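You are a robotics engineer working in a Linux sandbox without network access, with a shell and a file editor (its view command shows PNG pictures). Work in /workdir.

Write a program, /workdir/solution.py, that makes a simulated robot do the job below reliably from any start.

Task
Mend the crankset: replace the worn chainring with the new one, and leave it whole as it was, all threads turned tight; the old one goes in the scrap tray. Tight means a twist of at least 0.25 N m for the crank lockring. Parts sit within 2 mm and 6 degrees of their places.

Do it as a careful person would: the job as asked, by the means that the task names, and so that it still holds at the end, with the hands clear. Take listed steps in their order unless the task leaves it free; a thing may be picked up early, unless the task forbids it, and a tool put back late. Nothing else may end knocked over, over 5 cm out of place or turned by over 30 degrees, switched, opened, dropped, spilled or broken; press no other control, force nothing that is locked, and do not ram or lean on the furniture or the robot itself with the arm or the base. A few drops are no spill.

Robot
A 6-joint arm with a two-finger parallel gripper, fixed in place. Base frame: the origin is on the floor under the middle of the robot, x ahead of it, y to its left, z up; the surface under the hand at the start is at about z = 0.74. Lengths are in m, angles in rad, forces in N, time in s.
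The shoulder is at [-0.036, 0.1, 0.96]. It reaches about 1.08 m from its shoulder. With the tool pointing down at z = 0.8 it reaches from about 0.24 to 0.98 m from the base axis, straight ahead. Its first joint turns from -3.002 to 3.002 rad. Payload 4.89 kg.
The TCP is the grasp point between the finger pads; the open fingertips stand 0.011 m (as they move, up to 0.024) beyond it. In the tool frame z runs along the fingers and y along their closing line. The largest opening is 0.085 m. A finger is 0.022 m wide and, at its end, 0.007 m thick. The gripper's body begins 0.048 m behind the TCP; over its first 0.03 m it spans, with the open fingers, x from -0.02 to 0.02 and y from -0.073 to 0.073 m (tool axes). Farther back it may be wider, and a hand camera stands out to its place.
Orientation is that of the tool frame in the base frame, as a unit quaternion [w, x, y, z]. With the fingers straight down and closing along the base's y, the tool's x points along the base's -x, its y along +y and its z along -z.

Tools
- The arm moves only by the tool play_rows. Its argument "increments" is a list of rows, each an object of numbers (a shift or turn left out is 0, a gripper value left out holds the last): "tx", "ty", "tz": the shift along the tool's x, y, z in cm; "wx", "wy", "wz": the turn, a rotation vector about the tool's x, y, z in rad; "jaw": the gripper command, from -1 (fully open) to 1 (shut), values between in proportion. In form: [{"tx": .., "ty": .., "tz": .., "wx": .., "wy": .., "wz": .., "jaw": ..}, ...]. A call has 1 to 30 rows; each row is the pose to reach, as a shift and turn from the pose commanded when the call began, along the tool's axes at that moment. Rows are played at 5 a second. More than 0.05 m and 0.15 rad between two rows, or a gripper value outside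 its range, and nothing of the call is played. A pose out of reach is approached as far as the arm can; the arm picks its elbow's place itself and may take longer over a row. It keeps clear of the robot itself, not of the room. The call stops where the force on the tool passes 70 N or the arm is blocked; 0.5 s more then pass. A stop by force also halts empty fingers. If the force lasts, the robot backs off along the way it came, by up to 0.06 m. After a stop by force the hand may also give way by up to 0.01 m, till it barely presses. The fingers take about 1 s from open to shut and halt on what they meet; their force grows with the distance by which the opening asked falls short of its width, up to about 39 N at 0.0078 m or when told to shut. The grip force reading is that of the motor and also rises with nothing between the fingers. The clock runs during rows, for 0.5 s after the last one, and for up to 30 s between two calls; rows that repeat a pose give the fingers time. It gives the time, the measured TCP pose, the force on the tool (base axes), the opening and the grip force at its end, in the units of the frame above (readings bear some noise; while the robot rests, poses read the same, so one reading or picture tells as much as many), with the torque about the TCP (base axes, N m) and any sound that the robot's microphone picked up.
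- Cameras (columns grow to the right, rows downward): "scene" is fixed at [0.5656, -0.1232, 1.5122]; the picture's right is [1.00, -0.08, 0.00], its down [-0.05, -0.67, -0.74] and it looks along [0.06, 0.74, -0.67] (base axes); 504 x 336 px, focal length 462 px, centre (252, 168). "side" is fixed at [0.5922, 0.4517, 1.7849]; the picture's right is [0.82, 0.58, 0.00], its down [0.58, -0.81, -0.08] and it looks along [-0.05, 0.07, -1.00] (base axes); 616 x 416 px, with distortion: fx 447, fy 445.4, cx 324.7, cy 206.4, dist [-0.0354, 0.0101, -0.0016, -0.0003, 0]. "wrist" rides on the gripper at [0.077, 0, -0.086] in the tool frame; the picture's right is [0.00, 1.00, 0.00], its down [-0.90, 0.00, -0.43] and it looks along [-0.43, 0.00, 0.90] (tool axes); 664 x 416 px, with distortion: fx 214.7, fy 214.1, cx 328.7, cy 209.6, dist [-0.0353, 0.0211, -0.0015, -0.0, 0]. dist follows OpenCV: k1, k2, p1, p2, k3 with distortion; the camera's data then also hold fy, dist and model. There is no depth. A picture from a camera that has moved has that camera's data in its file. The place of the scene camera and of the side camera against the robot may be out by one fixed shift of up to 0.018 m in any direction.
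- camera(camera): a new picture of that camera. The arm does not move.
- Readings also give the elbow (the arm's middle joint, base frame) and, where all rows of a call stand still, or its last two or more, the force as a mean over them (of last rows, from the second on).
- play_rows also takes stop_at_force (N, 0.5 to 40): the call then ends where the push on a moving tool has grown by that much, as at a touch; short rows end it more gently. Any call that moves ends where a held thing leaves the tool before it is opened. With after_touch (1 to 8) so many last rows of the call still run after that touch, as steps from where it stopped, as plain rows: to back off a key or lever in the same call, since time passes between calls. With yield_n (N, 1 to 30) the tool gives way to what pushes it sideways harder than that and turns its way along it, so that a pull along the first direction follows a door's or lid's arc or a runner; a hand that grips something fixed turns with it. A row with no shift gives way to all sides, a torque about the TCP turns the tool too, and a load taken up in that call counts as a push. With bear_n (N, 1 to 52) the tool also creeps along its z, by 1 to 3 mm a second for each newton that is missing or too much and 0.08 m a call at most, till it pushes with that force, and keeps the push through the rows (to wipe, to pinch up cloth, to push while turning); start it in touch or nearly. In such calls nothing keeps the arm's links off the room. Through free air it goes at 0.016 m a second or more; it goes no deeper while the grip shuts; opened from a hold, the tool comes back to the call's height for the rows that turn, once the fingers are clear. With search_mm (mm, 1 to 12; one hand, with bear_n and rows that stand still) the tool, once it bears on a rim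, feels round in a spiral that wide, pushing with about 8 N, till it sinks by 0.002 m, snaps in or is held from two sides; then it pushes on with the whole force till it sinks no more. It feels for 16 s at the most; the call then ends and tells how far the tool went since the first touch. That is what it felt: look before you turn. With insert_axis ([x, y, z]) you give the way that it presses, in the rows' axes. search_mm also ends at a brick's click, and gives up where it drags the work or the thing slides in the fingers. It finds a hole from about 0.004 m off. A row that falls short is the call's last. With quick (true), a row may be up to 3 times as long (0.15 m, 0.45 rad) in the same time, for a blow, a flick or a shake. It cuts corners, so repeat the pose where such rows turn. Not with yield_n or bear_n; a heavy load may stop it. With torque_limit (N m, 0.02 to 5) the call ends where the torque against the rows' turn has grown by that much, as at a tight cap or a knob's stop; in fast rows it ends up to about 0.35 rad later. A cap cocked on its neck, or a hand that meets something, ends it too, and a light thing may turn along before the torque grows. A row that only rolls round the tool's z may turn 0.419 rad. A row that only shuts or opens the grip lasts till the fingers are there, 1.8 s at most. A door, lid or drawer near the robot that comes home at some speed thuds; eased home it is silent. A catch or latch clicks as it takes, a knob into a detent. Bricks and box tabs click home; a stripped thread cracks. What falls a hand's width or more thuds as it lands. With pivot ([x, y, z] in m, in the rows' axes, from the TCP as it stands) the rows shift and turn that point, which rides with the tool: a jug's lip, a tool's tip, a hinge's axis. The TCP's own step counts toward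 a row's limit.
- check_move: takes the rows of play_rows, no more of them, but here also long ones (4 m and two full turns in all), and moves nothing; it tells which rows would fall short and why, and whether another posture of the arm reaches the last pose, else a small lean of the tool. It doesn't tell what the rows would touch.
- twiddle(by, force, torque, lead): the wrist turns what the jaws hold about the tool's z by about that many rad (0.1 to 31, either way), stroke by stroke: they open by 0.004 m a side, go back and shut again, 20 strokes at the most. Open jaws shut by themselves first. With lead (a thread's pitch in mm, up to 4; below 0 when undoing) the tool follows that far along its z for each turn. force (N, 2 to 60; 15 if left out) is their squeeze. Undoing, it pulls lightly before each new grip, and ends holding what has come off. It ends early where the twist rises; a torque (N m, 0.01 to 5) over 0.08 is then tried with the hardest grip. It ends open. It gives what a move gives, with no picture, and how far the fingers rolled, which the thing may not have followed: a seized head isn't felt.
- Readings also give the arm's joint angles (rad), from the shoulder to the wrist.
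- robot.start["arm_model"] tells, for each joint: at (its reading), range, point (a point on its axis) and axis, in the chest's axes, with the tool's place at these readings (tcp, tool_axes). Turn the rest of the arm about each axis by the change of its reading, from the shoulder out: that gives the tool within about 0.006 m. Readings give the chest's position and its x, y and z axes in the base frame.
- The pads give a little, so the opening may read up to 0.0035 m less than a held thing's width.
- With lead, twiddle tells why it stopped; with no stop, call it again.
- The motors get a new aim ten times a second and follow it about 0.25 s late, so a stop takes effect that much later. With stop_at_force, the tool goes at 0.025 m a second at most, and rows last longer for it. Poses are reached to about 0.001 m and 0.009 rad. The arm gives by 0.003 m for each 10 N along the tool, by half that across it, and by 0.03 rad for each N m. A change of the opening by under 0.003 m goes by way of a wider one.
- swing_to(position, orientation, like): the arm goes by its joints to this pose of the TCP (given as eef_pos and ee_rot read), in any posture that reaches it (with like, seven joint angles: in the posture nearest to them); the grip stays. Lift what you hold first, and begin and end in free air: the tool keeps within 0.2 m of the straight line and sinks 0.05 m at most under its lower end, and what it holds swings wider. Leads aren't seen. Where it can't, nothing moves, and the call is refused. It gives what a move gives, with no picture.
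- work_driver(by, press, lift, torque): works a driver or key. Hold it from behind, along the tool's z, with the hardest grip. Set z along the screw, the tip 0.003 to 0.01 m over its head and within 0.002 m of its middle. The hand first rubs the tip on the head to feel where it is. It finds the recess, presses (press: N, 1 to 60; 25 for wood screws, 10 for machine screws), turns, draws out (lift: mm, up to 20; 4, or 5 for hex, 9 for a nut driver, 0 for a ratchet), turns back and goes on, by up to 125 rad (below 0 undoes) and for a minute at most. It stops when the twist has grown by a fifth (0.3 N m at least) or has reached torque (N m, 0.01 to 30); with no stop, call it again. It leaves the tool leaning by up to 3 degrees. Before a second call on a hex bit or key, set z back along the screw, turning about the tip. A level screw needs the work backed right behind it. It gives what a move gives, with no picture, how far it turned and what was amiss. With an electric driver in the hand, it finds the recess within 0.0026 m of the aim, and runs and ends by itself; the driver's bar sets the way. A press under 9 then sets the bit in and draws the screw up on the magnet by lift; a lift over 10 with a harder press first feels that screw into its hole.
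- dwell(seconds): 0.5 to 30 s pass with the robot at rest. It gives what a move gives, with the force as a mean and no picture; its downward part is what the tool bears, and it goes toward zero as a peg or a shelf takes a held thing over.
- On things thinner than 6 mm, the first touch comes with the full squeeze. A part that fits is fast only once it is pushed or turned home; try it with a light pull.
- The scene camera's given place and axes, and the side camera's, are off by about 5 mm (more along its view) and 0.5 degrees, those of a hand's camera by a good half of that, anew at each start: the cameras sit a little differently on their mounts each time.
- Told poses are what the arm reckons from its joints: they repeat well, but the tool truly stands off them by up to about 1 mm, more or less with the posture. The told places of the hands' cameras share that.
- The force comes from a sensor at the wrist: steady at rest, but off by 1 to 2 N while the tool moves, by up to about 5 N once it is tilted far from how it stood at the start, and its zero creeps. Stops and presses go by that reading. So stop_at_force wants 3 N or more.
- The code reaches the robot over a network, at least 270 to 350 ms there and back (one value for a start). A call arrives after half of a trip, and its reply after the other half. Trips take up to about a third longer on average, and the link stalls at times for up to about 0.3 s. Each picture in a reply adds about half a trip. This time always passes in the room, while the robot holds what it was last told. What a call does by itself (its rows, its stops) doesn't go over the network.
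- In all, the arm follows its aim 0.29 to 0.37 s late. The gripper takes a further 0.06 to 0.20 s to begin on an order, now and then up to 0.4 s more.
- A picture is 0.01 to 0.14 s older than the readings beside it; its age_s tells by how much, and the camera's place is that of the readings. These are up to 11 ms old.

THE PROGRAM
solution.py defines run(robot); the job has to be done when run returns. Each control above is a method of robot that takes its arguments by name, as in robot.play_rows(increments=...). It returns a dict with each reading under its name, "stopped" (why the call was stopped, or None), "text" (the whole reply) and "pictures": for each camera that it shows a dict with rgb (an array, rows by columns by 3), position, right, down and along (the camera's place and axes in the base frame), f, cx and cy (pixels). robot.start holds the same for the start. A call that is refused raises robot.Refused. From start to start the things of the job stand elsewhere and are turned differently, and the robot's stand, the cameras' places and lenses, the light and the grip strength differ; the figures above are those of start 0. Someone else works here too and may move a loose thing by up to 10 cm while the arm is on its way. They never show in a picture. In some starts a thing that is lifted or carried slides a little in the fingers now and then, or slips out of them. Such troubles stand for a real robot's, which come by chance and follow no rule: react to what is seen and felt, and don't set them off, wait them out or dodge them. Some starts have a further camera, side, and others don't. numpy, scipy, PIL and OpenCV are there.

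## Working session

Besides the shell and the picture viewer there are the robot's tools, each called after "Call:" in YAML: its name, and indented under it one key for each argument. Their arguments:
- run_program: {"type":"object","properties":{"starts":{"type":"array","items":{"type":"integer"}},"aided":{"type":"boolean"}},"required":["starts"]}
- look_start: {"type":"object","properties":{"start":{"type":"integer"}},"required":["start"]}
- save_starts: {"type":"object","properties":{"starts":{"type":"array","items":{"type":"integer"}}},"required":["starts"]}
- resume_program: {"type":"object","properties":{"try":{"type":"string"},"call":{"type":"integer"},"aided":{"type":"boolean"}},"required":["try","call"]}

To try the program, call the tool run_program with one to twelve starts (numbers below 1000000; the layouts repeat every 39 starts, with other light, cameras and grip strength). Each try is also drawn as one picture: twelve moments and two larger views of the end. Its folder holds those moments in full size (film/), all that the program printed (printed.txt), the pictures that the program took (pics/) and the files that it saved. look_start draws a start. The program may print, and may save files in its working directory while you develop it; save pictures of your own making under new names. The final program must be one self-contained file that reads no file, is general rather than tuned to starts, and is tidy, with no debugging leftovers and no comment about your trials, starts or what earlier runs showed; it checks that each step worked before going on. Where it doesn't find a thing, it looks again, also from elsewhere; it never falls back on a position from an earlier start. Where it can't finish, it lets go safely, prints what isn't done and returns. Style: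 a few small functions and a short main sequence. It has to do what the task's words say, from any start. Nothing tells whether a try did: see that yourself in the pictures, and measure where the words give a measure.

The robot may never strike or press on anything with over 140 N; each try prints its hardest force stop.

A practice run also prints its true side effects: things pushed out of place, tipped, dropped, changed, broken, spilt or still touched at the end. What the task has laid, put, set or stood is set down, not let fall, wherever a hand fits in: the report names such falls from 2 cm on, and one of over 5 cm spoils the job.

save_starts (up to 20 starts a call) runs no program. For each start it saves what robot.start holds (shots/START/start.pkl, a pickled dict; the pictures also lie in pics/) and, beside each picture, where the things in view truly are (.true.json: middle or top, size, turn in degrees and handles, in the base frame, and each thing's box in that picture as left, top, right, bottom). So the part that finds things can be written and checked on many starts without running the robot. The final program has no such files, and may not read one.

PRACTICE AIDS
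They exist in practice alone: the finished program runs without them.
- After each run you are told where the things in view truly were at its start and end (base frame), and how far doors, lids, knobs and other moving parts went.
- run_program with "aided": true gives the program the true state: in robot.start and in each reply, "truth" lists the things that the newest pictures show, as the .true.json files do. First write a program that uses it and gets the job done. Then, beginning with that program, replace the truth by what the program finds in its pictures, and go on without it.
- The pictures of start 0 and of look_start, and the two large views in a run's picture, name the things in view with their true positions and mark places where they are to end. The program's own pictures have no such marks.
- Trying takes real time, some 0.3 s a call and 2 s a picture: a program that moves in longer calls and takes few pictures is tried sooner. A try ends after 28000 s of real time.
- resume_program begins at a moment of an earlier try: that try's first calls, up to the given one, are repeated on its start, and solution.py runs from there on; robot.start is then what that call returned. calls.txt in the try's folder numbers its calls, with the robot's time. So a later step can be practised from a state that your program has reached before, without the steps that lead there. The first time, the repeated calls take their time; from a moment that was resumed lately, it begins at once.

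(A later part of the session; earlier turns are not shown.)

```bash
cd /workdir && cat dev/vis.py
```

```text
from dataclasses import dataclass

import cv2
import numpy as np
from scipy.optimize import least_squares
from scipy.spatial.transform import Rotation

UP = np.array([0.0, 0.0, 1.0])
BASE = np.eye(4)
BENCH = 0.74              # rough height of the bench, for the first look
SEAT_RISE = 0.060         # middle of the mounted chainring over the bench
LOCKRING_RISE = 0.0065    # middle of the tight lockring over that of the chainring
TRAY_RISE, TRAY_DEPTH = 0.030, 0.026
RIM = 0.069               # a chainring's radius over its teeth
PITCH, THREAD = 0.001, 0.004
STROKE = 5.6              # the wrist's roll in one grip, rad
TIGHT = 0.45              # N m aimed at
OPEN = 0.085
SLACK, SQUEEZE = 0.010, 0.012   # opening over a part's width to pass it, and under its width to grip it
FINGER = 0.011            # half a finger's width
BITE = 0.007              # how far the fingertips go under a part's middle, given room

# ---------------------------------------------------------------- poses (4 x 4)

def pose(shift=(0, 0, 0), turn=(0, 0, 0)):
    T = np.eye(4)
    T[:3, :3] = Rotation.from_rotvec(np.array(turn, float)).as_matrix()
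    T[:3, 3] = shift
    return T


def between(a, b):
    """Shift and rotation vector that lead from pose a to pose b, in a's axes."""
    T = np.linalg.inv(a) @ b
    return np.r_[T[:3, 3], Rotation.from_matrix(T[:3, :3]).as_rotvec()]


def nudged(T, step):
    return T @ pose(step[:3], step[3:6])


def raised(T, height):
    return pose(UP * height) @ T


def apart(a, b):
    """The level distance between two poses."""
    return np.linalg.norm((a - b)[:2, 3])


def heading(T):
    return np.arctan2(T[1, 0], T[0, 0])


def tilt(T):
    return np.arccos(min(1.0, abs(T[2, 2])))


def levelled(T):
    return pose(T[:3, 3], UP * heading(T))

# ---------------------------------------------------------------- the parts

def arc(radius, side, wall, count, span=2 * np.pi):
    """Outline rows (x, y, normal x, normal y, foot z, top z); the normals point out of the material."""
    a = ((np.arange(count) + 0.5) / count - 0.5) * span
    way = np.c_[np.cos(a), np.sin(a)]
    return np.c_[radius * way, side * way, np.tile(wall, (count, 1))]


def line(a, b, wall, count):
    """A straight piece of outline with the material on its left."""
    way = np.subtract(b, a) / np.linalg.norm(np.subtract(b, a))
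    return np.c_[np.linspace(a, b, count), np.tile([way[1], -way[0], *wall], (count, 1))]


def repeated(times, *pieces):
    """The pieces of outline, evenly repeated round the middle."""
    rows = np.vstack(pieces)
    spins = (pose(turn=UP * 2 * np.pi * k / times)[:2, :2] for k in range(times))
    return np.vstack([np.c_[rows[:, :2] @ spin, rows[:, 2:4] @ spin, rows[:, 4:]] for spin in spins])


def ramp(value, low, high):
    return np.clip((value - low) / (high - low), 0, 1)


def red(r, g, b):
    likeness, redness = ramp((r - g) / (r + g + 20), 0.24, 0.42), r - 1.9 * g + 0.9 * b
    return likeness, np.clip(redness, 0, 0.5 * np.average(redness, weights=(likeness > 0.9) + 1e-9))


def blue(r, g, b):
    return ramp((b - (r + g) / 2) / (b + 25), 0.22, 0.4), b - (r + g) / 2


def black(r, g, b):
    bright = (np.maximum(r, b) + 3) / (np.percentile(r, 70) + 3)
    return ramp(np.log(bright), -0.3, -1.5), -np.sqrt(bright)


def grey(r, g, b):
    likeness = ramp((r - b) / (r + b + 10), 0.22, 0.08)
    return likeness, likeness


def brown(r, g, b):
    likeness = (1 - grey(r, g, b)[0]) * (1 - red(r, g, b)[0]) * (1 - black(r, g, b)[0] ** 2)
    return likeness, likeness


@dataclass(eq=False)
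class Part:
    name: str
    outline: np.ndarray
    thickness: float
    colour: object        # (r, g, b) -> likeness from 0 to 1, and an image for sharp edges
    margin: float         # how far to either side of the outline the contrast holds
    turns: int            # headings worth trying in a quarter turn
    width: float = 0.0    # where the fingers take it


PLATE, COLLAR = (0.0, 0.002), (-0.0035, 0.0045)
WINDOWS = repeated(4, arc(0.0299, 1, PLATE, 12, 0.85), arc(0.0539, -1, PLATE, 20, 1.15),
                   line((0.0293, 0.0174), (0.0404, 0.0303), PLATE, 9),
                   line((0.0404, -0.0303), (0.0293, -0.0174), PLATE, 9))
LOCKRING = Part("crank lockring", np.vstack([arc(0.0275, 1, COLLAR, 72), arc(0.019, -1, COLLAR, 48)]),
                0.009, red, 0.004, 1, 0.055)
WORN = Part("worn chainring", np.vstack([WINDOWS, arc(0.0593, 1, (0.0018, 0.002), 96)]), 0.004, black, 0.0025, 12, 0.060)
NEW = Part("new chainring", WINDOWS, 0.004, blue, 0.003, 12, 0.060)
TRAY = Part("scrap tray", repeated(4, line((0.09, -0.075), (0.09, 0.075), (0, 0), 30)), 0.0, grey, 0.007, 15)
WOOD = Part("bench", None, 0.0, brown, 0.0, 0)
SLOPES = [pose(turn=slope * np.array([np.cos(a), np.sin(a), 0]))
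          for slope, count in ((0.2, 6), (0.4, 12), (0.6, 16)) for a in np.arange(count) * 2 * np.pi / count]

# ---------------------------------------------------------------- seeing

def sample(image, uv):
    uv = uv.astype(np.float32)
    return cv2.remap(image, uv[..., 0], uv[..., 1], cv2.INTER_LINEAR, borderMode=cv2.BORDER_REPLICATE)


def camera_pose(picture):
    T = pose(picture["position"])
    T[:3, :3] = Rotation.from_matrix(np.transpose([picture[k] for k in ("right", "down", "along")])).as_matrix()
    return T


class View:
    """One picture, prepared for finding one part."""

    def __init__(self, picture, camera, part):
        self.picture, self.camera, self.part = picture, camera, part
        rgb = cv2.GaussianBlur(np.asarray(picture["rgb"], np.float32), (0, 0), 0.6)
        self.likeness, self.contrast = (np.float32(i) for i in part.colour(*cv2.split(rgb)))

    def project(self, points):
        p = self.picture
        local = (points - self.camera[:3, 3]) @ self.camera[:3, :3]
        x, y = (np.clip(local[..., i] / np.maximum(local[..., 2], 1e-3), -3, 3) for i in (0, 1))
        k1, k2, p1, p2, k3 = p.get("dist", np.zeros(5))
        r2 = x * x + y * y
        gain = 1 + r2 * (k1 + r2 * (k2 + r2 * k3)) + 2 * (p1 * y + p2 * x)
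        return np.stack([p["f"] * (x * gain + p2 * r2) + p["cx"],
                         p.get("fy", p["f"]) * (y * gain + p1 * r2) + p["cy"]], -1)

    def silhouette(self, T):
        """The outline's points and normals in the part's axes: a wall in sight ends at its foot."""
        eye = (np.linalg.inv(T) @ self.camera)[:3, 3]
        xy, normal, wall = np.hsplit(self.part.outline, 3)
        z = np.where(((eye[:2] - xy) * normal).sum(1) > 0, *wall.T)
        return np.c_[xy, z], np.c_[normal, 0 * z], eye

    def edges(self, T, reach):
        """Outline points for which the picture has an edge within reach pixels, those edges, and their normals."""
        points, normals, _ = self.silhouette(T)
        uv = self.project(points @ T[:3, :3].T + T[:3, 3])
        along = self.project((points + 1e-4 * np.cross(UP, normals)) @ T[:3, :3].T + T[:3, 3]) - uv
        across = along[:, ::-1] * [-1, 1] / (np.linalg.norm(along, axis=1, keepdims=True) + 1e-9)
        steps = np.arange(-reach - 1, reach + 1.01, 0.25)

        def drop(image, gap):
            inner, outer = (sample(image, uv[:, None] + (steps + s)[:, None] * across[:, None]) for s in (-gap, gap))
            return inner - outer

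        strength = np.maximum(drop(self.contrast, 0.75), 0) * (drop(self.likeness, 2.0) > 0.3)
        peak = steps[np.argmax(strength * np.exp(-0.3 * (steps / reach) ** 2), 1)]
        weight = strength ** 2 * (abs(steps - peak[:, None]) <= 1)
        offset = weight @ steps / (weight.sum(1) + 1e-12)
        good = (strength.max(1) > 0) & (abs(peak) <= reach)
        return points[good], (uv + offset[:, None] * across)[good], across[good]

    def misfit(self, T, edges):
        points, uv, across = edges
        return ((self.project(points @ T[:3, :3].T + T[:3, 3]) - uv) * across).sum(1)

    def fit(self, T, level=False):
        """Pull pose T onto the picture's edges; gives the share of the outline that matches, and the pose.

        A seventh unknown takes up how far blur makes the part look swollen."""
        hold = np.array([20, 20, 20, *[1e4 if level else 3] * 2, 3 if self.part.turns > 1 else 1e4, 1])
        for reach in (7, 5, 3, 2, 2):
            edges = self.edges(T, reach)
            step = least_squares(lambda s: np.r_[self.misfit(nudged(T, s), edges) + s[6], hold * s], np.zeros(7),
                                 loss="cauchy", f_scale=reach / 4, x_scale=[1, 1, 1, 30, 30, 30, 1000], max_nfev=12).x
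            T = nudged(T, step * (hold < 1e4))
        return np.sum(abs(self.misfit(T, edges) + step[6]) < 0.8) / len(self.part.outline), T

    def scan(self, plane, radius):
        """The best match of the outline on a plane, within radius of its origin: score and pose."""
        part, cell = self.part, self.part.margin * 0.6
        size = int(np.linalg.norm(part.outline[:, :2], axis=1).max() / cell) + 8
        ticks = np.arange(-int(radius / cell) - size, int(radius / cell) + size + 1) * cell
        flat = sample(self.likeness, self.project(np.dstack(np.meshgrid(ticks, ticks)) @ plane[:3, :2].T + plane[:3, 3]))
        found = []
        for turn in np.arange(part.turns) * np.pi / 2 / part.turns:
            spin = pose(turn=(0, 0, turn))
            points, normals, eye = self.silhouette(plane @ spin)
            points = points - points[:, 2:] * np.clip(eye / eye[2], -2, 2)
            stencil = np.zeros((2 * size + 1,) * 2, np.float32)
            for side in (-1, 1):
                cells = np.rint((points + side * part.margin * normals) @ spin[:2, :3].T / cell).astype(int) + size
                np.add.at(stencil, (cells[:, 1], cells[:, 0]), -side / len(points))
            _, score, _, (col, row) = cv2.minMaxLoc(cv2.matchTemplate(flat, cv2.GaussianBlur(stencil, (0, 0), 0.7), cv2.TM_CCORR))
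            found.append((score, plane @ pose((ticks[col + size], ticks[row + size], 0)) @ spin))
        return best(found)

    def search(self, planes, radius, level=False):
        rough = sorted((self.scan(plane, radius) for plane in planes), key=lambda match: -match[0])
        return best(self.fit(T, level) for _, T in rough[:1 + len(rough) // 12])

    def by_label(self, T):
        """A chainring's pose, turned by quarters so that its lettered spoke lies between -x and -y."""
        along, across = np.meshgrid(np.linspace(0.035, 0.047, 13), np.linspace(-0.003, 0.003, 7))
        patch = np.dstack([across - along, -across - along, 0 * along + 0.003]) / np.sqrt(2)
        shade = np.float32(self.picture["rgb"][..., 0])
        options = [T @ pose(turn=UP * k * np.pi / 2) for k in range(4)]
        return max(options, key=lambda Q: sample(shade, self.project(patch @ Q[:3, :3].T + Q[:3, 3])).std())


def best(matches):
    return max(matches, key=lambda match: match[0])


def calibrate(shots, mount, seat):
    """Fit the camera's mount and the crank's pose to (picture, tool pose) pairs taken at several wrist rolls."""
    chainring, lockring = ([(View(picture, None, part), tool, height) for picture, tool in shots]
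                           for part, height in ((WORN, 0), (LOCKRING, LOCKRING_RISE)))

    def adjusted(step):
        return pose((*step[:2], 0), (*step[2:4], 0)) @ mount, seat @ pose(step[4:7], UP * step[7])

    def placed(step, views):
        camera, crank = adjusted(step)
        for view, tool, height in views:
            view.camera = tool @ camera
            yield view, raised(crank, height)

    def misfit(step, views, edges):
        return np.concatenate([view.misfit(T, e) for (view, T), e in zip(placed(step, views), edges)] + [50 * step])

    step = np.zeros(8)
    for reach in (20, 14, 10, 7, 5, 3, 2, 2):
        views = chainring + lockring if reach > 3 else chainring
        edges = [view.edges(T, reach) for view, T in placed(step, views)]
        step = least_squares(misfit, step, args=(views, edges), loss="cauchy", f_scale=reach / 4, max_nfev=15).x
    return np.sum(abs(misfit(step, views, edges)) < 0.8) / len(shots) / len(WORN.outline), *adjusted(step)
```

```bash
cd /workdir && cat dev/mot.py && cat dev/dbg.py && cat dev/build.sh
```

```text
# ---------------------------------------------------------------- the arm

class Setback(Exception):
    """A step did not work."""


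def expect(condition, problem):
    if not condition:
        raise Setback(problem)


def tip(width):
    """How far the fingertips stand beyond the TCP at an opening."""
    return np.sqrt(0.0571 ** 2 - (width / 2 - 0.0065) ** 2) - 0.0329


def downward(turn, lean=0.0):
    """The tool pointing down, its camera side at a heading, its tip leaning away from that side."""
    return pose(turn=UP * turn) @ pose(turn=(np.pi, 0, 0)) @ pose(turn=(0, -lean, 0))


def facing(T):
    """The heading from a pose to the robot: there the wrist's roll is near its middle."""
    return np.arctan2(-T[1, 3], -T[0, 3])


def outward(T, distance):
    """Pose T, that much farther from the robot."""
    return pose(distance * np.r_[T[:2, 3], 0] / apart(T, BASE)) @ T


def row(step):
    return dict(zip(("tx", "ty", "tz", "wx", "wy", "wz"), map(float, np.r_[100 * step[:3], step[3:]])))


class Arm:
    def __init__(self, robot):
        self.robot = robot
        self.read(robot.start)
        self.home = self.aim = self.tool
        self.mount = np.linalg.inv(self.tool) @ camera_pose(robot.start["pictures"]["wrist"])

    def read(self, reply):
        w, x, y, z = reply["ee_rot"]
        self.tool = pose(reply["eef_pos"], Rotation.from_quat([x, y, z, w]).as_rotvec())
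        self.width, self.wrist = reply["grip_width"], reply["joint angles"][-1]
        self.twist = reply["wrist_torque"][2]
        if reply.get("stopped"):
            self.aim = self.tool

    def play(self, steps, **options):
        """Play steps from the commanded pose and keep track of that pose; False if the call was stopped."""
        reply = self.robot.play_rows(increments=[row(step) for step in steps], **options)
        self.aim = nudged(self.aim, steps[-1])
        self.read(reply)
        return not reply["stopped"]

    def move(self, target, pace=0.03, **options):
        """Go straight to a pose by pace metres a row; False if stopped on the way."""
        while True:
            way = between(self.aim, target)
            length = np.linalg.norm(way[:3])
            count = int(max(length / pace, np.linalg.norm(way[3:]) / 0.12)) + 1
            if not self.play(np.linspace(way / count, way, count)[:30], **options):
                return False
            miss = between(self.aim, self.tool)
            self.aim = nudged(self.aim, miss * (1.0 if length > 0.1 or np.linalg.norm(miss[:3]) > 0.002 else 0.4))
            if count <= 30:
                return True

    def creep(self, target, pace=0.003, force=4):
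        return self.move(target, pace, stop_at_force=force)

    def roll(self, angle, lead=0.0, pace=0.4, **options):
        count = min(int(abs(angle) / pace) + 1, 30)
        way = np.array([0, 0, lead * angle / (2 * np.pi), 0, 0, angle])
        return self.play(np.linspace(way / count, way, count), **options)

    def grip(self, width):
        self.read(self.robot.play_rows(increments=[{"jaw": float(1 - 2 * width / OPEN)}]))

    def rest(self, seconds):
        self.read(self.robot.dwell(seconds=seconds))

    def holds(self, part):
        return abs(self.width - part.width) < 0.004

    def reaches(self, *targets):
        """Whether all these poses are in reach with a centimetre to spare."""
        for T in targets:
            way = [between(self.aim, Q) for Q in (self.aim @ pose(turn=-UP * self.wrist), outward(T, 0.01))]
            if "short" in self.robot.check_move(increments=[row(step) for step in way])["text"]:
                return False
        return True

    def picture(self, camera="wrist"):
        return self.robot.camera(camera=camera)["pictures"][camera]

    def view(self, part):
        return View(self.picture(), self.tool @ self.mount, part)

# ---------------------------------------------------------------- choosing a grasp

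def grasp_on(part, turn, lean, room):
    """A tool pose in the part's axes; the fingers' lowest corner goes at most room under the part's middle."""
    slope = np.tan(abs(lean)) + 1e-9
    depth = min(room, BITE + FINGER * slope)
    beside = np.clip((max(depth - BITE, 0) + 0.001) / slope, 0.004, FINGER)
    corner = pose(turn=UP * turn) @ pose((np.copysign(beside, lean), 0, -depth))
    return corner @ downward(0, lean) @ pose((-np.copysign(FINGER, lean), 0, -tip(part.width)))


def clearance(tool, width, points):
    """The least gap between points and the fingers, the knuckles or the hand's body with its camera."""
    x, y, z = ((points - tool[:3, 3]) @ tool[:3, :3]).T
    back, beside = tip(width) - z, abs(y) - width / 2
    fingers = np.max([abs(x) - FINGER, -beside, beside - 0.012 - 0.2 * back, -back], 0)
    knuckles = np.max([abs(x) - 0.02, beside - 0.04, 0.04 - back], 0)
    body = np.max([abs(x - 0.03) - 0.075, abs(y) - 0.05, 0.09 - back], 0)
    return np.min([fingers, knuckles, body], initial=1.0)


def sheet(x, y, z):
    """Points that cover a level rectangle."""
    xs, ys = np.meshgrid(np.arange(*x, 0.004), np.linspace(-y, y, int(y / 0.002) + 1))
    return np.c_[xs.ravel(), ys.ravel(), np.full(xs.size, z)]


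def disc(radius, z):
    points = sheet((-radius, radius), radius, z)
    return points[np.linalg.norm(points[:, :2], axis=1) <= radius]


JIG = np.vstack([disc(0.02, 0.011), disc(0.025, -0.003), sheet((0, 0.185), 0.02, -0.014),
                 sheet((0.122, 0.152), 0.028, -0.004), sheet((-0.057, 0.217), 0.04, -0.054)])
TRAY_RIM = repeated(4, line((0.09, -0.09), (0.09, 0.09), (0, 0), 45), line((0.085, -0.09), (0.085, 0.09), (0, 0), 45))[:, [0, 1, 5]]
LEANS = np.radians([0, 6, 12, 18, 24, 30])

# ---------------------------------------------------------------- finding and carrying

class Bench:
    """What is known of the bench, and how to find and carry things on it."""

    def __init__(self, robot):
        self.arm = Arm(robot)
        self.fixed_cameras = [name for name in ("side", "scene") if name in robot.start["pictures"]]
        self.seat = pose(UP * (BENCH + SEAT_RISE))
        self.known = {}       # where each part was last seen
        self.tried = []       # tool poses of grasps that failed
        self.held = None      # the part in the fingers
        self.hold = None      # its pose in the tool's axes

    @property
    def top(self):
        return self.seat[2, 3] - SEAT_RISE

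    def clear(self, T):
        """Pose T, raised until the fingers and what they hold pass over everything."""
        sag = 0.068 * np.sin(tilt(T @ self.hold)) if self.held else 0.0
        return raised(T, max(0.0, self.seat[2, 3] + 0.047 + sag - T[2, 3]))

    def drawn_back(self, T):
        """Pose T, as high as that, but by way of the fingers' own axis."""
        return T @ pose(UP * (self.clear(T) - T)[2, 3] / T[2, 2])

    def travel(self, target):
        """Rise clear, then go over the target."""
        arm = self.arm
        if self.clear(arm.aim)[2, 3] > arm.aim[2, 3] + 0.003:
            expect(arm.creep(self.clear(arm.aim), 0.005, 15), "the hand was stopped on its way up")
        if abs(arm.wrist + between(arm.aim, target)[5]) > 2.9 or abs(arm.wrist) > 2:
            expect(arm.roll(-arm.wrist), "the hand was stopped as it turned")
        expect(arm.move(self.clear(target), 0.02 if self.held else 0.035), "the hand was stopped on its way")

    def look_at(self, part, T, height, turn=0.0):
        """A view of a place from a camera that much over the crank; beside the held part, if there is one."""
        for lean, back in [(lean, 0) for lean in LEANS[:4]] + [(LEANS[3], back) for back in (0.06, 0.12, 0.2, 0.3)]:
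            camera = downward(facing(T) + turn, lean) @ self.arm.mount
            camera[:3, 3] = T[:3, 3] + camera[:3, 2] * (self.seat[2, 3] + height - T[2, 3]) / camera[2, 2]
            aside = pose((0.13, -0.13, 0) if self.held else (0, 0, 0))
            tool = self.clear(outward(camera @ np.linalg.inv(self.arm.mount) @ aside, -back))
            if self.arm.reaches(tool):
                self.travel(tool)
                break
        return self.arm.view(part)

    def heights(self, part):
        """The heights at which a part's outline may lie."""
        return self.top + (np.array([TRAY_RISE]) if part is TRAY else part.thickness / 2 + np.arange(0, 0.075, 0.008))

    def sightings(self, part):
        for name in self.fixed_cameras:
            picture = self.arm.picture(name)
            view = View(picture, camera_pose(picture), part)
            score, T = best(view.scan(pose(UP * z), 1.1) for z in self.heights(part)[::4])
            if score > 0.15 and 0.3 < apart(T, BASE) < 1.2:
                yield T, 0.0

    def hints(self, part):
        """Places worth a look, each with a turn of the hand: where the part was, or seems to be, and round about."""
        if part in self.known:
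            yield self.known[part], 0.0
        yield from self.sightings(part)
        if self.known:
            for side in (-1, 1):
                yield pose(turn=UP * 0.2 * side) @ self.known.get(part, self.seat), -0.8 * side
        for side in (0, -1, 1):
            self.travel(pose(turn=UP * 0.3 * side) @ self.arm.home)
            yield from self.sightings(part)

    def find(self, part):
        """The part's pose, from a close look."""
        if part in self.known and self.confirm(part, self.known[part]):
            return self.known[part]
        for hint, turn in self.hints(part):
            beyond = max(0.0, apart(hint, BASE) - apart(self.seat, BASE)) if WORN in self.known else 0.0
            view = self.look_at(part, outward(hint, -beyond), 0.22, turn)
            planes = [pose((*hint[:2, 3], z)) for z in self.heights(part)]
            share, T = view.search(planes, 0.2)
            if share < 0.6 and part is not TRAY:
                share, T = best([(share, T), view.search([p @ s for p in planes[::2] for s in SLOPES], 0.13)])
            if share > 0.3 and any(self.confirm(part, T, side) for side in (0.0, 1.0, -1.0)):
                return self.known[part]
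        raise Setback(f"the {part.name} was not found")

    def confirm(self, part, T, turn=0.0):
        """Look closely for the part about pose T, and note where it is."""
        view = self.look_at(part, T, 0.19 if part is TRAY else 0.145, turn)
        share, T = best([view.fit(T), view.search([raised(T, z) for z in (-0.004, 0.004)], 0.02)])
        if share >= 0.45:
            self.known[part] = view.by_label(T) if part in (WORN, NEW) else T
        return share >= 0.45

    def obstacles(self, part):
        """Points on top of what the hand has to keep clear of when it takes a part."""
        things = [(self.seat, JIG), (self.known[TRAY], TRAY_RIM)]
        if part is LOCKRING:
            things.append((self.seat, disc(RIM, 0.002)))
        return np.vstack([points @ T[:3, :3].T + T[:3, 3] for T, points in things])

    def choose_grasp(self, part, T, goal):
        """The roomiest and most upright grasp not yet tried that is in reach here and at the goal."""
        room = min(T[2, 3] - self.top, part.thickness / 2 if part is LOCKRING else 1.0) - 0.0007
        turns = np.arange(-5, 6) * np.pi / 8 + facing(T) - heading(T) if part is LOCKRING else np.arange(4) * np.pi / 2
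        points = self.obstacles(part)
        points = points[points[:, 2] > T[2, 3] - min(room, BITE) + 0.002 - 0.04 * np.sin(tilt(T))]

        def merit(grasp):
            tool = T @ grasp
            again = sum(np.linalg.norm(between(tool, other) * [50, 50, 50, 2, 2, 2]) < 1 for other in self.tried)
            return (min(clearance(tool, part.width, points), 0.005) - 0.004 * (tilt(grasp) + again)
                    - 0.003 * tilt(tool) ** 4 + 0.0005 * np.cos(heading(tool) - facing(T)))

        grasps = [grasp_on(part, turn, lean, room) for turn in turns for lean in np.r_[LEANS, -LEANS[1:]]]
        for grasp in sorted((grasp for grasp in grasps if tilt(T @ grasp) < 0.7), key=merit, reverse=True):
            there = self.tool_for(part, goal, np.linalg.inv(grasp))
            if self.arm.reaches(T @ grasp, self.clear(T @ grasp), self.clear(there)):
                return grasp
        raise Setback(f"the {part.name} is out of reach")

    def tool_for(self, part, goal, hold):
        """The tool pose that brings a part so held to its goal; only the new chainring's heading matters."""
        tool = goal @ np.linalg.inv(hold)
        return tool if part is NEW else goal @ pose(turn=UP * (facing(goal) - heading(tool))) @ np.linalg.inv(hold)

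    def pick(self, part, T, goal):
        arm = self.arm
        T = levelled(T) if tilt(T) < 0.04 else T
        grasp = self.choose_grasp(part, T, goal)
        ready = T @ grasp @ pose(-UP * 0.022)
        self.travel(self.drawn_back(ready))
        arm.grip(part.width + SLACK)
        free = arm.creep(ready, 0.005)
        share, T = arm.view(part).fit(T, level=True)
        expect(share > 0.35, f"the {part.name} is no longer there")
        self.known[part] = T
        self.tried.append(T @ grasp)
        if free:
            arm.creep(T @ grasp)
        bite = tip(part.width) - between(arm.tool, T)[2]
        expect(bite > -0.0012, f"the fingers met something beside the {part.name}")
        arm.grip(part.width - SQUEEZE)
        self.held, self.hold = part, np.linalg.inv(arm.tool) @ T
        self.check_hold()

    def check_hold(self):
        expect(self.arm.holds(self.held), f"the {self.held.name} is not in the fingers")

    def see_hold(self):
        """Measure how the part now lies in the fingers."""
        self.check_hold()
        view, tool = self.arm.view(self.held), self.arm.tool
        middle = pose(self.hold[:3, 3])
        slides = [np.eye(4)] + [nudged(np.eye(4), side * step) for side in (-1, 1)
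                                for step in np.diag([0.006, 0, 0.006, 0, 0.3, 0.15]) if step.any()]
        share, T = best(view.fit(tool @ middle @ slide @ np.linalg.inv(middle) @ self.hold) for slide in slides)
        if share > 0.3:
            self.hold = np.linalg.inv(tool) @ T

    def lift(self):
        """Take the held part up; a lockring under the chainring is first drawn out sideways."""
        arm = self.arm
        x, y, z = between(self.seat, arm.aim @ self.hold)[:3]
        if self.held is LOCKRING and z < -0.01 and np.hypot(x, y) < RIM + 0.035:
            way = self.seat[:3, 1] * (np.copysign(np.sqrt((RIM + 0.035) ** 2 - x ** 2), y) - y)
            arm.creep(pose(way + UP * 0.004) @ arm.aim, force=10)
        expect(arm.creep(self.clear(arm.aim), 0.004, 15), f"the {self.held.name} did not come up")

    def carry(self, goal, gap):
        """Bring the held part to that far over its goal."""
        self.lift()
        self.see_hold()
        self.travel(self.tool_for(self.held, goal, self.hold))
        self.see_hold()
        self.arm.creep(raised(self.tool_for(self.held, goal, self.hold), gap), 0.005)
        self.see_hold()

    def lower(self, goal, gap):
        """Line the held part up that far over its goal and lower it to a touch; gives how far over it then stands."""
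        tool = self.tool_for(self.held, goal, self.hold)
        self.arm.creep(raised(tool, gap), 0.004)
        self.check_hold()
        self.arm.creep(raised(tool, -0.003), 0.002)
        self.see_hold()
        return (self.arm.tool @ self.hold)[2, 3] - goal[2, 3]

    def let_go(self):
        """Open the fingers a little and draw them back."""
        if self.held:
            self.known[self.held] = self.arm.tool @ self.hold
            self.arm.grip(self.held.width + SLACK)
        self.held = None
        self.arm.creep(self.drawn_back(self.arm.aim), 0.005, 15)
        self.arm.grip(OPEN)

    def put_down(self):
        """Lower whatever is still in the fingers until it rests, and let go."""
        self.arm.rest(1.0)
        if self.held and self.arm.width > self.held.width - SQUEEZE + 0.003:
            self.arm.creep(raised(self.arm.aim, self.top + 0.015 - self.arm.aim[2, 3]))
        self.let_go()

# ---------------------------------------------------------------- the thread

def on_thread(bench, T):
    return apart(T, bench.seat) < 0.0035 and (T - bench.seat)[2, 3] < LOCKRING_RISE + THREAD + 0.007 and tilt(T) < 0.09


def feel_lockring(bench):
    """Touch the lockring's top with both fingertips; gives how much higher it stands than when it is home."""
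    arm = bench.arm
    bench.let_go()
    arm.grip(0.038)
    rise = LOCKRING_RISE + LOCKRING.thickness / 2 + tip(arm.width)
    over = pose(bench.seat[:3, 3] + UP * rise) @ downward(heading(arm.aim))
    arm.creep(raised(over, 0.012))
    expect(not arm.creep(raised(over, -0.015), 0.001), "the lockring was not felt")
    return arm.tool[2, 3] - over[2, 3]


def grip_lockring(bench, wrist, squeeze=SQUEEZE, lift=0.0):
    """Close the fingers on the lockring on its thread, their tips just over the chainring, at a roll of the wrist."""
    arm = bench.arm
    middle = pose(bench.seat[:3, 3] + UP * LOCKRING_RISE)
    grasp = grasp_on(LOCKRING, 0, 0, 0.003 - lift)
    if not bench.held:
        bench.travel(middle @ pose(turn=UP * heading(arm.aim)) @ grasp)
    arm.grip(LOCKRING.width + SLACK)
    arm.roll(wrist - arm.wrist)
    arm.creep(middle @ pose(turn=UP * heading(arm.aim)) @ grasp, force=8)
    arm.grip(LOCKRING.width - squeeze)
    bench.held, bench.hold = LOCKRING, np.linalg.inv(arm.tool) @ raised(middle, THREAD)
    bench.check_hold()


def comes_off(arm):
    """Pull lightly on the gripped lockring; if the thread holds it, relax again."""
    before = arm.tool[2, 3]
    pull = np.array([0, 0, -0.003, 0, 0, 0])
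    if not arm.play([pull / 2, pull, pull]) or arm.tool[2, 3] - before > 0.0018:
        return True
    arm.play([-pull])
    return False


def unscrew(bench):
    """Turn the lockring until it is off its thread, and keep hold of it."""
    for _ in range(10):
        grip_lockring(bench, STROKE / 2)
        bench.arm.roll(-STROKE, PITCH, torque_limit=1.5)
        if comes_off(bench.arm):
            return
    raise Setback("the lockring does not come off")


def run_down(bench):
    """Screw the lockring home in a light grip; if it binds or does not catch, back it off again."""
    for _ in range(8):
        grip_lockring(bench, -STROKE / 2, squeeze=0.0032, lift=0.0015)
        bench.arm.play([np.array([0, 0, 0.001, 0, 0, 0])])
        if not bench.arm.roll(STROKE, PITCH, 0.19, torque_limit=0.12) and feel_lockring(bench) < 0.0008:
            return
    unscrew(bench)
    raise Setback("the lockring does not run down its thread")


def twist_tight(bench):
    grip_lockring(bench, -0.5)
    twists = [0.0]
    while len(twists) < 45 and max(twists) < TIGHT:
        bench.arm.roll(0.015)
        twists.append(bench.arm.twist)
    bench.let_go()
    expect(max(twists) > 0.75 * TIGHT, "the lockring does not get tight")
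    print(f"The lockring is tightened to {max(twists):.2f} N m.")

# ---------------------------------------------------------------- the job

def measure_crank(bench):
    """Find the crank, calibrate the hand's camera on it, and feel its height."""
    arm = bench.arm
    rough = raised(levelled(bench.find(LOCKRING)), -LOCKRING_RISE)
    seat = arm.view(WORN).search([raised(rough, z) for z in np.arange(-0.012, 0.013, 0.004)], 0.015, level=True)[1]
    bench.travel(pose(seat[:3, 3] + UP * 0.047) @ downward(facing(seat)))
    shots = []
    for wrist in (0.0, -1.25, -2.5, 1.25, 2.5):
        arm.roll(wrist - arm.wrist)
        arm.rest(0.5)
        shots.append((arm.picture(), arm.tool))
    share, mount, seat = calibrate(shots, arm.mount, seat)
    expect(share > 0.4, "the crank could not be measured")
    bench.seat = View(shots[0][0], shots[0][1] @ mount, WORN).by_label(seat)
    error = feel_lockring(bench)
    arm.mount = pose(-UP * error) @ mount
    bench.seat = bench.known[WORN] = raised(bench.seat, error)
    bench.let_go()


def free_spot(bench):
    """A pose for the lockring on bare wood, near the crank and on the robot's side of it."""
    wish = raised(outward(bench.seat, -0.15), -SEAT_RISE)
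    view = bench.look_at(WOOD, wish, 0.2)
    cell = 0.004
    x, y = np.meshgrid(*[np.arange(-0.2, 0.2, cell)] * 2)
    points = wish[:3, 3] + np.dstack([x, y, 0 * x])
    wood = cv2.medianBlur(np.uint8(sample(view.likeness, view.project(points)) > 0.5), 3)
    room = cv2.distanceTransform(np.pad(wood, 1), cv2.DIST_L2, 5)[1:-1, 1:-1] * cell
    room = np.minimum(room, np.linalg.norm(points[..., :2] - bench.seat[:2, 3], axis=2) - RIM)
    merit = np.minimum(room, 0.075) - 0.1 * np.hypot(x, y)
    spot = np.unravel_index(np.argmax(merit), merit.shape)
    expect(room[spot] > 0.04, "no free place for the lockring was seen")
    return pose(points[spot] + UP * LOCKRING.thickness / 2)


def remove_lockring(bench):
    def laid_aside(T):
        return T[2, 3] < bench.top + 0.009 and apart(T, bench.seat) > 0.11 and apart(T, bench.known[TRAY]) > 0.11

    bench.find(TRAY)
    spot = free_spot(bench)
    lockring = bench.find(LOCKRING)
    if laid_aside(lockring):
        return
    if on_thread(bench, lockring):
        unscrew(bench)
    else:
        bench.pick(LOCKRING, lockring, spot)
    bench.carry(spot, 0.012)
    bench.lower(spot, 0.008)
    bench.let_go()
    expect(laid_aside(bench.find(LOCKRING)), "the lockring does not lie on the bench")


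def scrap_worn_chainring(bench):
    def floor():
        return raised(levelled(bench.find(TRAY)), WORN.thickness / 2 - TRAY_DEPTH)

    goal = floor()
    bench.pick(WORN, bench.find(WORN), goal)
    for _ in range(4):
        bench.carry(goal, TRAY_DEPTH + 0.012)
        if bench.arm.view(TRAY).fit(bench.known[TRAY], level=True)[0] > 0.2 and bench.lower(goal, 0.016) < 0.014:
            break
        goal = floor()
    else:
        raise Setback("the worn chainring does not go into the tray")
    bench.let_go()
    ring = bench.find(WORN)
    x, y, z = between(floor(), ring)[:3]
    expect(max(abs(x), abs(y)) < 0.025 and z < 0.006, "the worn chainring does not lie in the tray")


def on_splines(bench, T):
    off = between(bench.seat, T)
    return np.linalg.norm(off[:2]) < 0.002 and off[2] < 0.002 and np.linalg.norm(off[3:]) < np.radians(5)


def fit_new_chainring(bench):
    ring = bench.find(NEW)
    if on_splines(bench, ring):
        return
    bench.pick(NEW, ring, bench.seat)
    bench.carry(bench.seat, 0.02)
    gap = 0.016
    for x, y, turn in ((0, 0, 0), (0, 0, 0), (0, 0, 2), (0, 0, -2), (1, 0, 0), (-1, 0, 0), (0, 1, 0), (0, -1, 0)):
        left = bench.lower(bench.seat @ pose((0.0007 * x, 0.0007 * y, 0), UP * np.radians(turn)), gap)
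        if left < 0.0015:
            break
        gap = left + 0.003
    bench.let_go()
    expect(on_splines(bench, bench.find(NEW)), "the new chainring does not sit on its splines")


def set_lockring(bench):
    """Set the lockring on the start of its thread."""
    lockring = bench.find(LOCKRING)
    if on_thread(bench, lockring):
        return
    start = raised(bench.seat, LOCKRING_RISE + THREAD)
    bench.pick(LOCKRING, lockring, start)
    bench.carry(start, 0.014)
    for x, y in ((0, 0), (0, 0), (1, 0), (-1, 0), (0, 1), (0, -1)):
        if bench.lower(start @ pose((0.0012 * x, 0.0012 * y, 0)), 0.009) < 0.0025:
            break
    bench.let_go()
    expect(on_thread(bench, bench.find(LOCKRING)), "the lockring does not sit on its thread")


def reassemble_crankset(bench):
    fit_new_chainring(bench)
    set_lockring(bench)
    run_down(bench)
    twist_tight(bench)
    expect(abs(feel_lockring(bench)) < 0.001, "the lockring is not home")
    bench.travel(raised(bench.arm.aim, 0.15))


def attempt(step, bench):
    """Do a step; after a setback, let go safely, look again and retry."""
    for _ in range(10):
        try:
            step(bench)
            return True
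        except (Setback, bench.arm.robot.Refused) as problem:
            print(f"Setback: {problem}.")
            bench.put_down()
    return False


def run(robot):
    bench = Bench(robot)
    steps = [measure_crank, remove_lockring, scrap_worn_chainring, reassemble_crankset]
    while steps and attempt(steps[0], bench):
        steps.pop(0)
    left = ", ".join(step.__name__.replace("_", " ") for step in steps)
    print(f"Not done: {left}." if steps else "The crankset is mended.")


# ======== development logging (not part of the final program)
import pickle as _pk, time as _tm, sys as _sys
np.set_printoptions(precision=1, suppress=True, linewidth=200)
_L = open('log.txt', 'w'); _S = dict(n=0, truth=None, clock=0, shots=[])
def _log(*a, loud=False):
    print('%6.1f' % _S['clock'], *a, file=_L, flush=True)
    if loud: print('%.0f' % _S['clock'], *a)
def _fmt(x):
    if isinstance(x, np.ndarray) and x.shape == (4, 4): return f"<{x[:3,3]*1000} h{np.degrees(heading(x)):.1f} t{np.degrees(x[:2,2])}>"
    if isinstance(x, Part): return x.name
    if isinstance(x, (tuple, list)): return '(' + ', '.join(_fmt(i) for i in x) + ')'
    if isinstance(x, float): return '%.4f' % x
    if isinstance(x, np.ndarray) and x.shape == (3,): return str(x * 1000)
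    return str(x) if isinstance(x, (int, bool, str, np.bool_, type(None))) else '.'
def _true(part):
    for t in _S['truth'] or []:
        if t['name'] == part.name: return f"TRUE {t.get('centre') or t.get('top')} {t.get('yaw')} {t.get('tilt')}"
    return ''
class _R:
    def __init__(s, r): s.r = r; s.start = r.start; s.Refused = r.Refused
    def __getattr__(s, k):
        def f(**kw):
            r = getattr(s.r, k)(**kw); _S['n'] += 1
            if 'clock' in r: _S['clock'] = r['clock']
            if k == 'camera':
                _S['truth'] = r.get('truth'); b = _S['b']
                _S['shots'].append(dict(pic=r['pictures'][kw['camera']], cam=kw['camera'], tool=b.arm.tool, mount=b.arm.mount, truth=r.get('truth'), seat=b.seat, width=b.arm.width, held=b.held and b.held.name, hold=b.hold, by=[_sys._getframe(i).f_code.co_name for i in range(2, 6)], clock=_S['clock']))
                _log('   #%d shot %d %s' % (_S['n'], len(_S['shots']) - 1, kw['camera']))
            elif k != 'check_move':
                rows = kw.get('increments', [{}])
                extra = {a: v for a, v in r.items() if a not in ('clock','eef_pos','ee_rot','force','wrist_torque','grip_width','grasp_force','stopped','text','truth','pictures','elbow','chest position','chest axes','joint angles','mean force') and not a.startswith(('joints', 'stop'))}
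                _log('   #%d' % _S['n'], len(rows), {a: round(v, 2) for a, v in rows[-1].items() if abs(v) > .015}, '->', r['eef_pos'], 'F', r['force'], 'T', r['wrist_torque'][2], 'w', r['grip_width'], r['grasp_force'], 'j', r['joint angles'][-1], (r['stopped'] or '')[8:60], extra or '')
                if extra: _log('EXTRA', str(extra)[:100], loud=True)
            return r
        return f
def _wrap(o, name):
    g = o[name] if isinstance(o, dict) else getattr(o, name)
    def f(*a, **k):
        r = g(*a, **k); b = _S['b']; part = next((x for x in a if isinstance(x, Part)), b.held)
        _log(name, _fmt(a[1:]) if name not in ('search', 'lower', 'pick', 'choose_grasp') else '', '=', _fmt(r), *(('hold', _fmt(b.hold), _fmt(b.arm.tool @ b.hold)) if b.held else ()), _true(part) if part else '')
        return r
    f.__name__ = name
    o.__setitem__(name, f) if isinstance(o, dict) else setattr(o, name, f)
for _n in ('find', 'confirm', 'choose_grasp', 'pick', 'see_hold', 'lower'): _wrap(Bench, _n)
for _n in ('search',): _wrap(View, _n)
for _n in ('calibrate', 'measure_crank', 'free_spot', 'comes_off', 'remove_lockring', 'scrap_worn_chainring', 'fit_new_chainring', 'set_lockring', 'on_thread', 'on_splines', 'feel_lockring', 'run_down', 'twist_tight'):
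    if _n in globals(): _wrap(globals(), _n)
def _sb(self, *a): Exception.__init__(self, *a); _log('SETBACK #%d' % _S['n'], *a); print('#%d' % _S['n'], end=' ')
Setback.__init__ = _sb
_bi = Bench.__init__
def _init(self, r): _bi(self, r); _S['b'] = self
Bench.__init__ = _init
_run = run
def run(robot):
    try: _run(_R(robot))
    finally:
        _log('seat', _fmt(_S['b'].seat), 'cpu %.0f' % _tm.process_time())
        _pk.dump(_S['shots'], open('shots.pkl', 'wb'))
cd /workdir/dev; cat vis.py mot.py "$@" > ../solution.py; cat vis.py mot.py > full.py; python3 -c "import ast;ast.parse(open('../solution.py').read())"
```

Call:
run_program:
  starts: [50,48,51]
  aided: true

```text
start 50: the program ran to its end; ended at 474 s after 268 calls; force stops 0; side effects: none; picture: runs/014_start50/film.png
truly, at the start (base frame, m): new chainring middle [0.761, 0.339, 0.789], turned -37.0 degrees; crank lockring middle [0.544, 0.587, 0.806], turned -45.0 degrees; worn chainring middle [0.544, 0.587, 0.8], turned -45.0 degrees; scrap tray top [0.396, 0.721, 0.744], turned -45.0 degrees; ring stand middle [0.761, 0.339, 0.767], turned -37.0 degrees
truly, at the end (base frame, m): new chainring middle [0.545, 0.587, 0.8], turned -45.0 degrees; crank lockring middle [0.544, 0.587, 0.806], turned -50.0 degrees; worn chainring middle [0.395, 0.721, 0.746], turned -28.0 degrees; scrap tray top [0.396, 0.721, 0.744], turned -45.0 degrees; scrap tray middle [0.396, 0.721, 0.755], turned -45.0 degrees; ring stand middle [0.761, 0.339, 0.767], turned -37.0 degrees
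#180 Setback: the crank lockring is not in the fingers.
The lockring is tightened to 0.45 N m.
The crankset is mended.

start 48: the program ran to its end; ended at 484 s after 287 calls; force stops 0; side effects: none; picture: runs/014_start48/film.png
truly, at the start (base frame, m): new chainring middle [0.614, 0.418, 0.789], turned -19.0 degrees; crank lockring middle [0.509, 0.693, 0.806], turned -45.0 degrees; worn chainring middle [0.509, 0.693, 0.8], turned -45.0 degrees; scrap tray top [0.361, 0.827, 0.744], turned -45.0 degrees; ring stand middle [0.614, 0.418, 0.767], turned -19.0 degrees
truly, at the end (base frame, m): new chainring middle [0.509, 0.693, 0.8], turned -45.0 degrees; crank lockring middle [0.509, 0.693, 0.806], turned -54.0 degrees; worn chainring middle [0.363, 0.821, 0.746], turned -24.0 degrees; scrap tray top [0.361, 0.827, 0.744], turned -45.0 degrees; scrap tray middle [0.361, 0.827, 0.755], turned -45.0 degrees; ring stand middle [0.614, 0.418, 0.767], turned -19.0 degrees
The lockring is tightened to 0.46 N m.
The crankset is mended.

start 51: the program ran to its end; ended at 451 s after 277 calls; force stops 0; side effects: none; picture: runs/014_start51/film.png
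truly, at the start (base frame, m): new chainring middle [0.752, 0.439, 0.789], turned -70.0 degrees; crank lockring middle [0.58, 0.693, 0.806], turned -45.0 degrees; worn chainring middle [0.58, 0.693, 0.8], turned -45.0 degrees; scrap tray top [0.431, 0.827, 0.744], turned -45.0 degrees; ring stand middle [0.752, 0.439, 0.767], turned -70.0 degrees
truly, at the end (base frame, m): new chainring middle [0.58, 0.693, 0.8], turned -45.0 degrees; crank lockring middle [0.58, 0.693, 0.806], turned -53.0 degrees; worn chainring middle [0.431, 0.828, 0.746], turned -28.0 degrees; scrap tray top [0.431, 0.827, 0.744], turned -45.0 degrees; scrap tray middle [0.431, 0.827, 0.755], turned -45.0 degrees; ring stand middle [0.752, 0.439, 0.767], turned -70.0 degrees
The lockring is tightened to 0.46 N m.
The crankset is mended.
```

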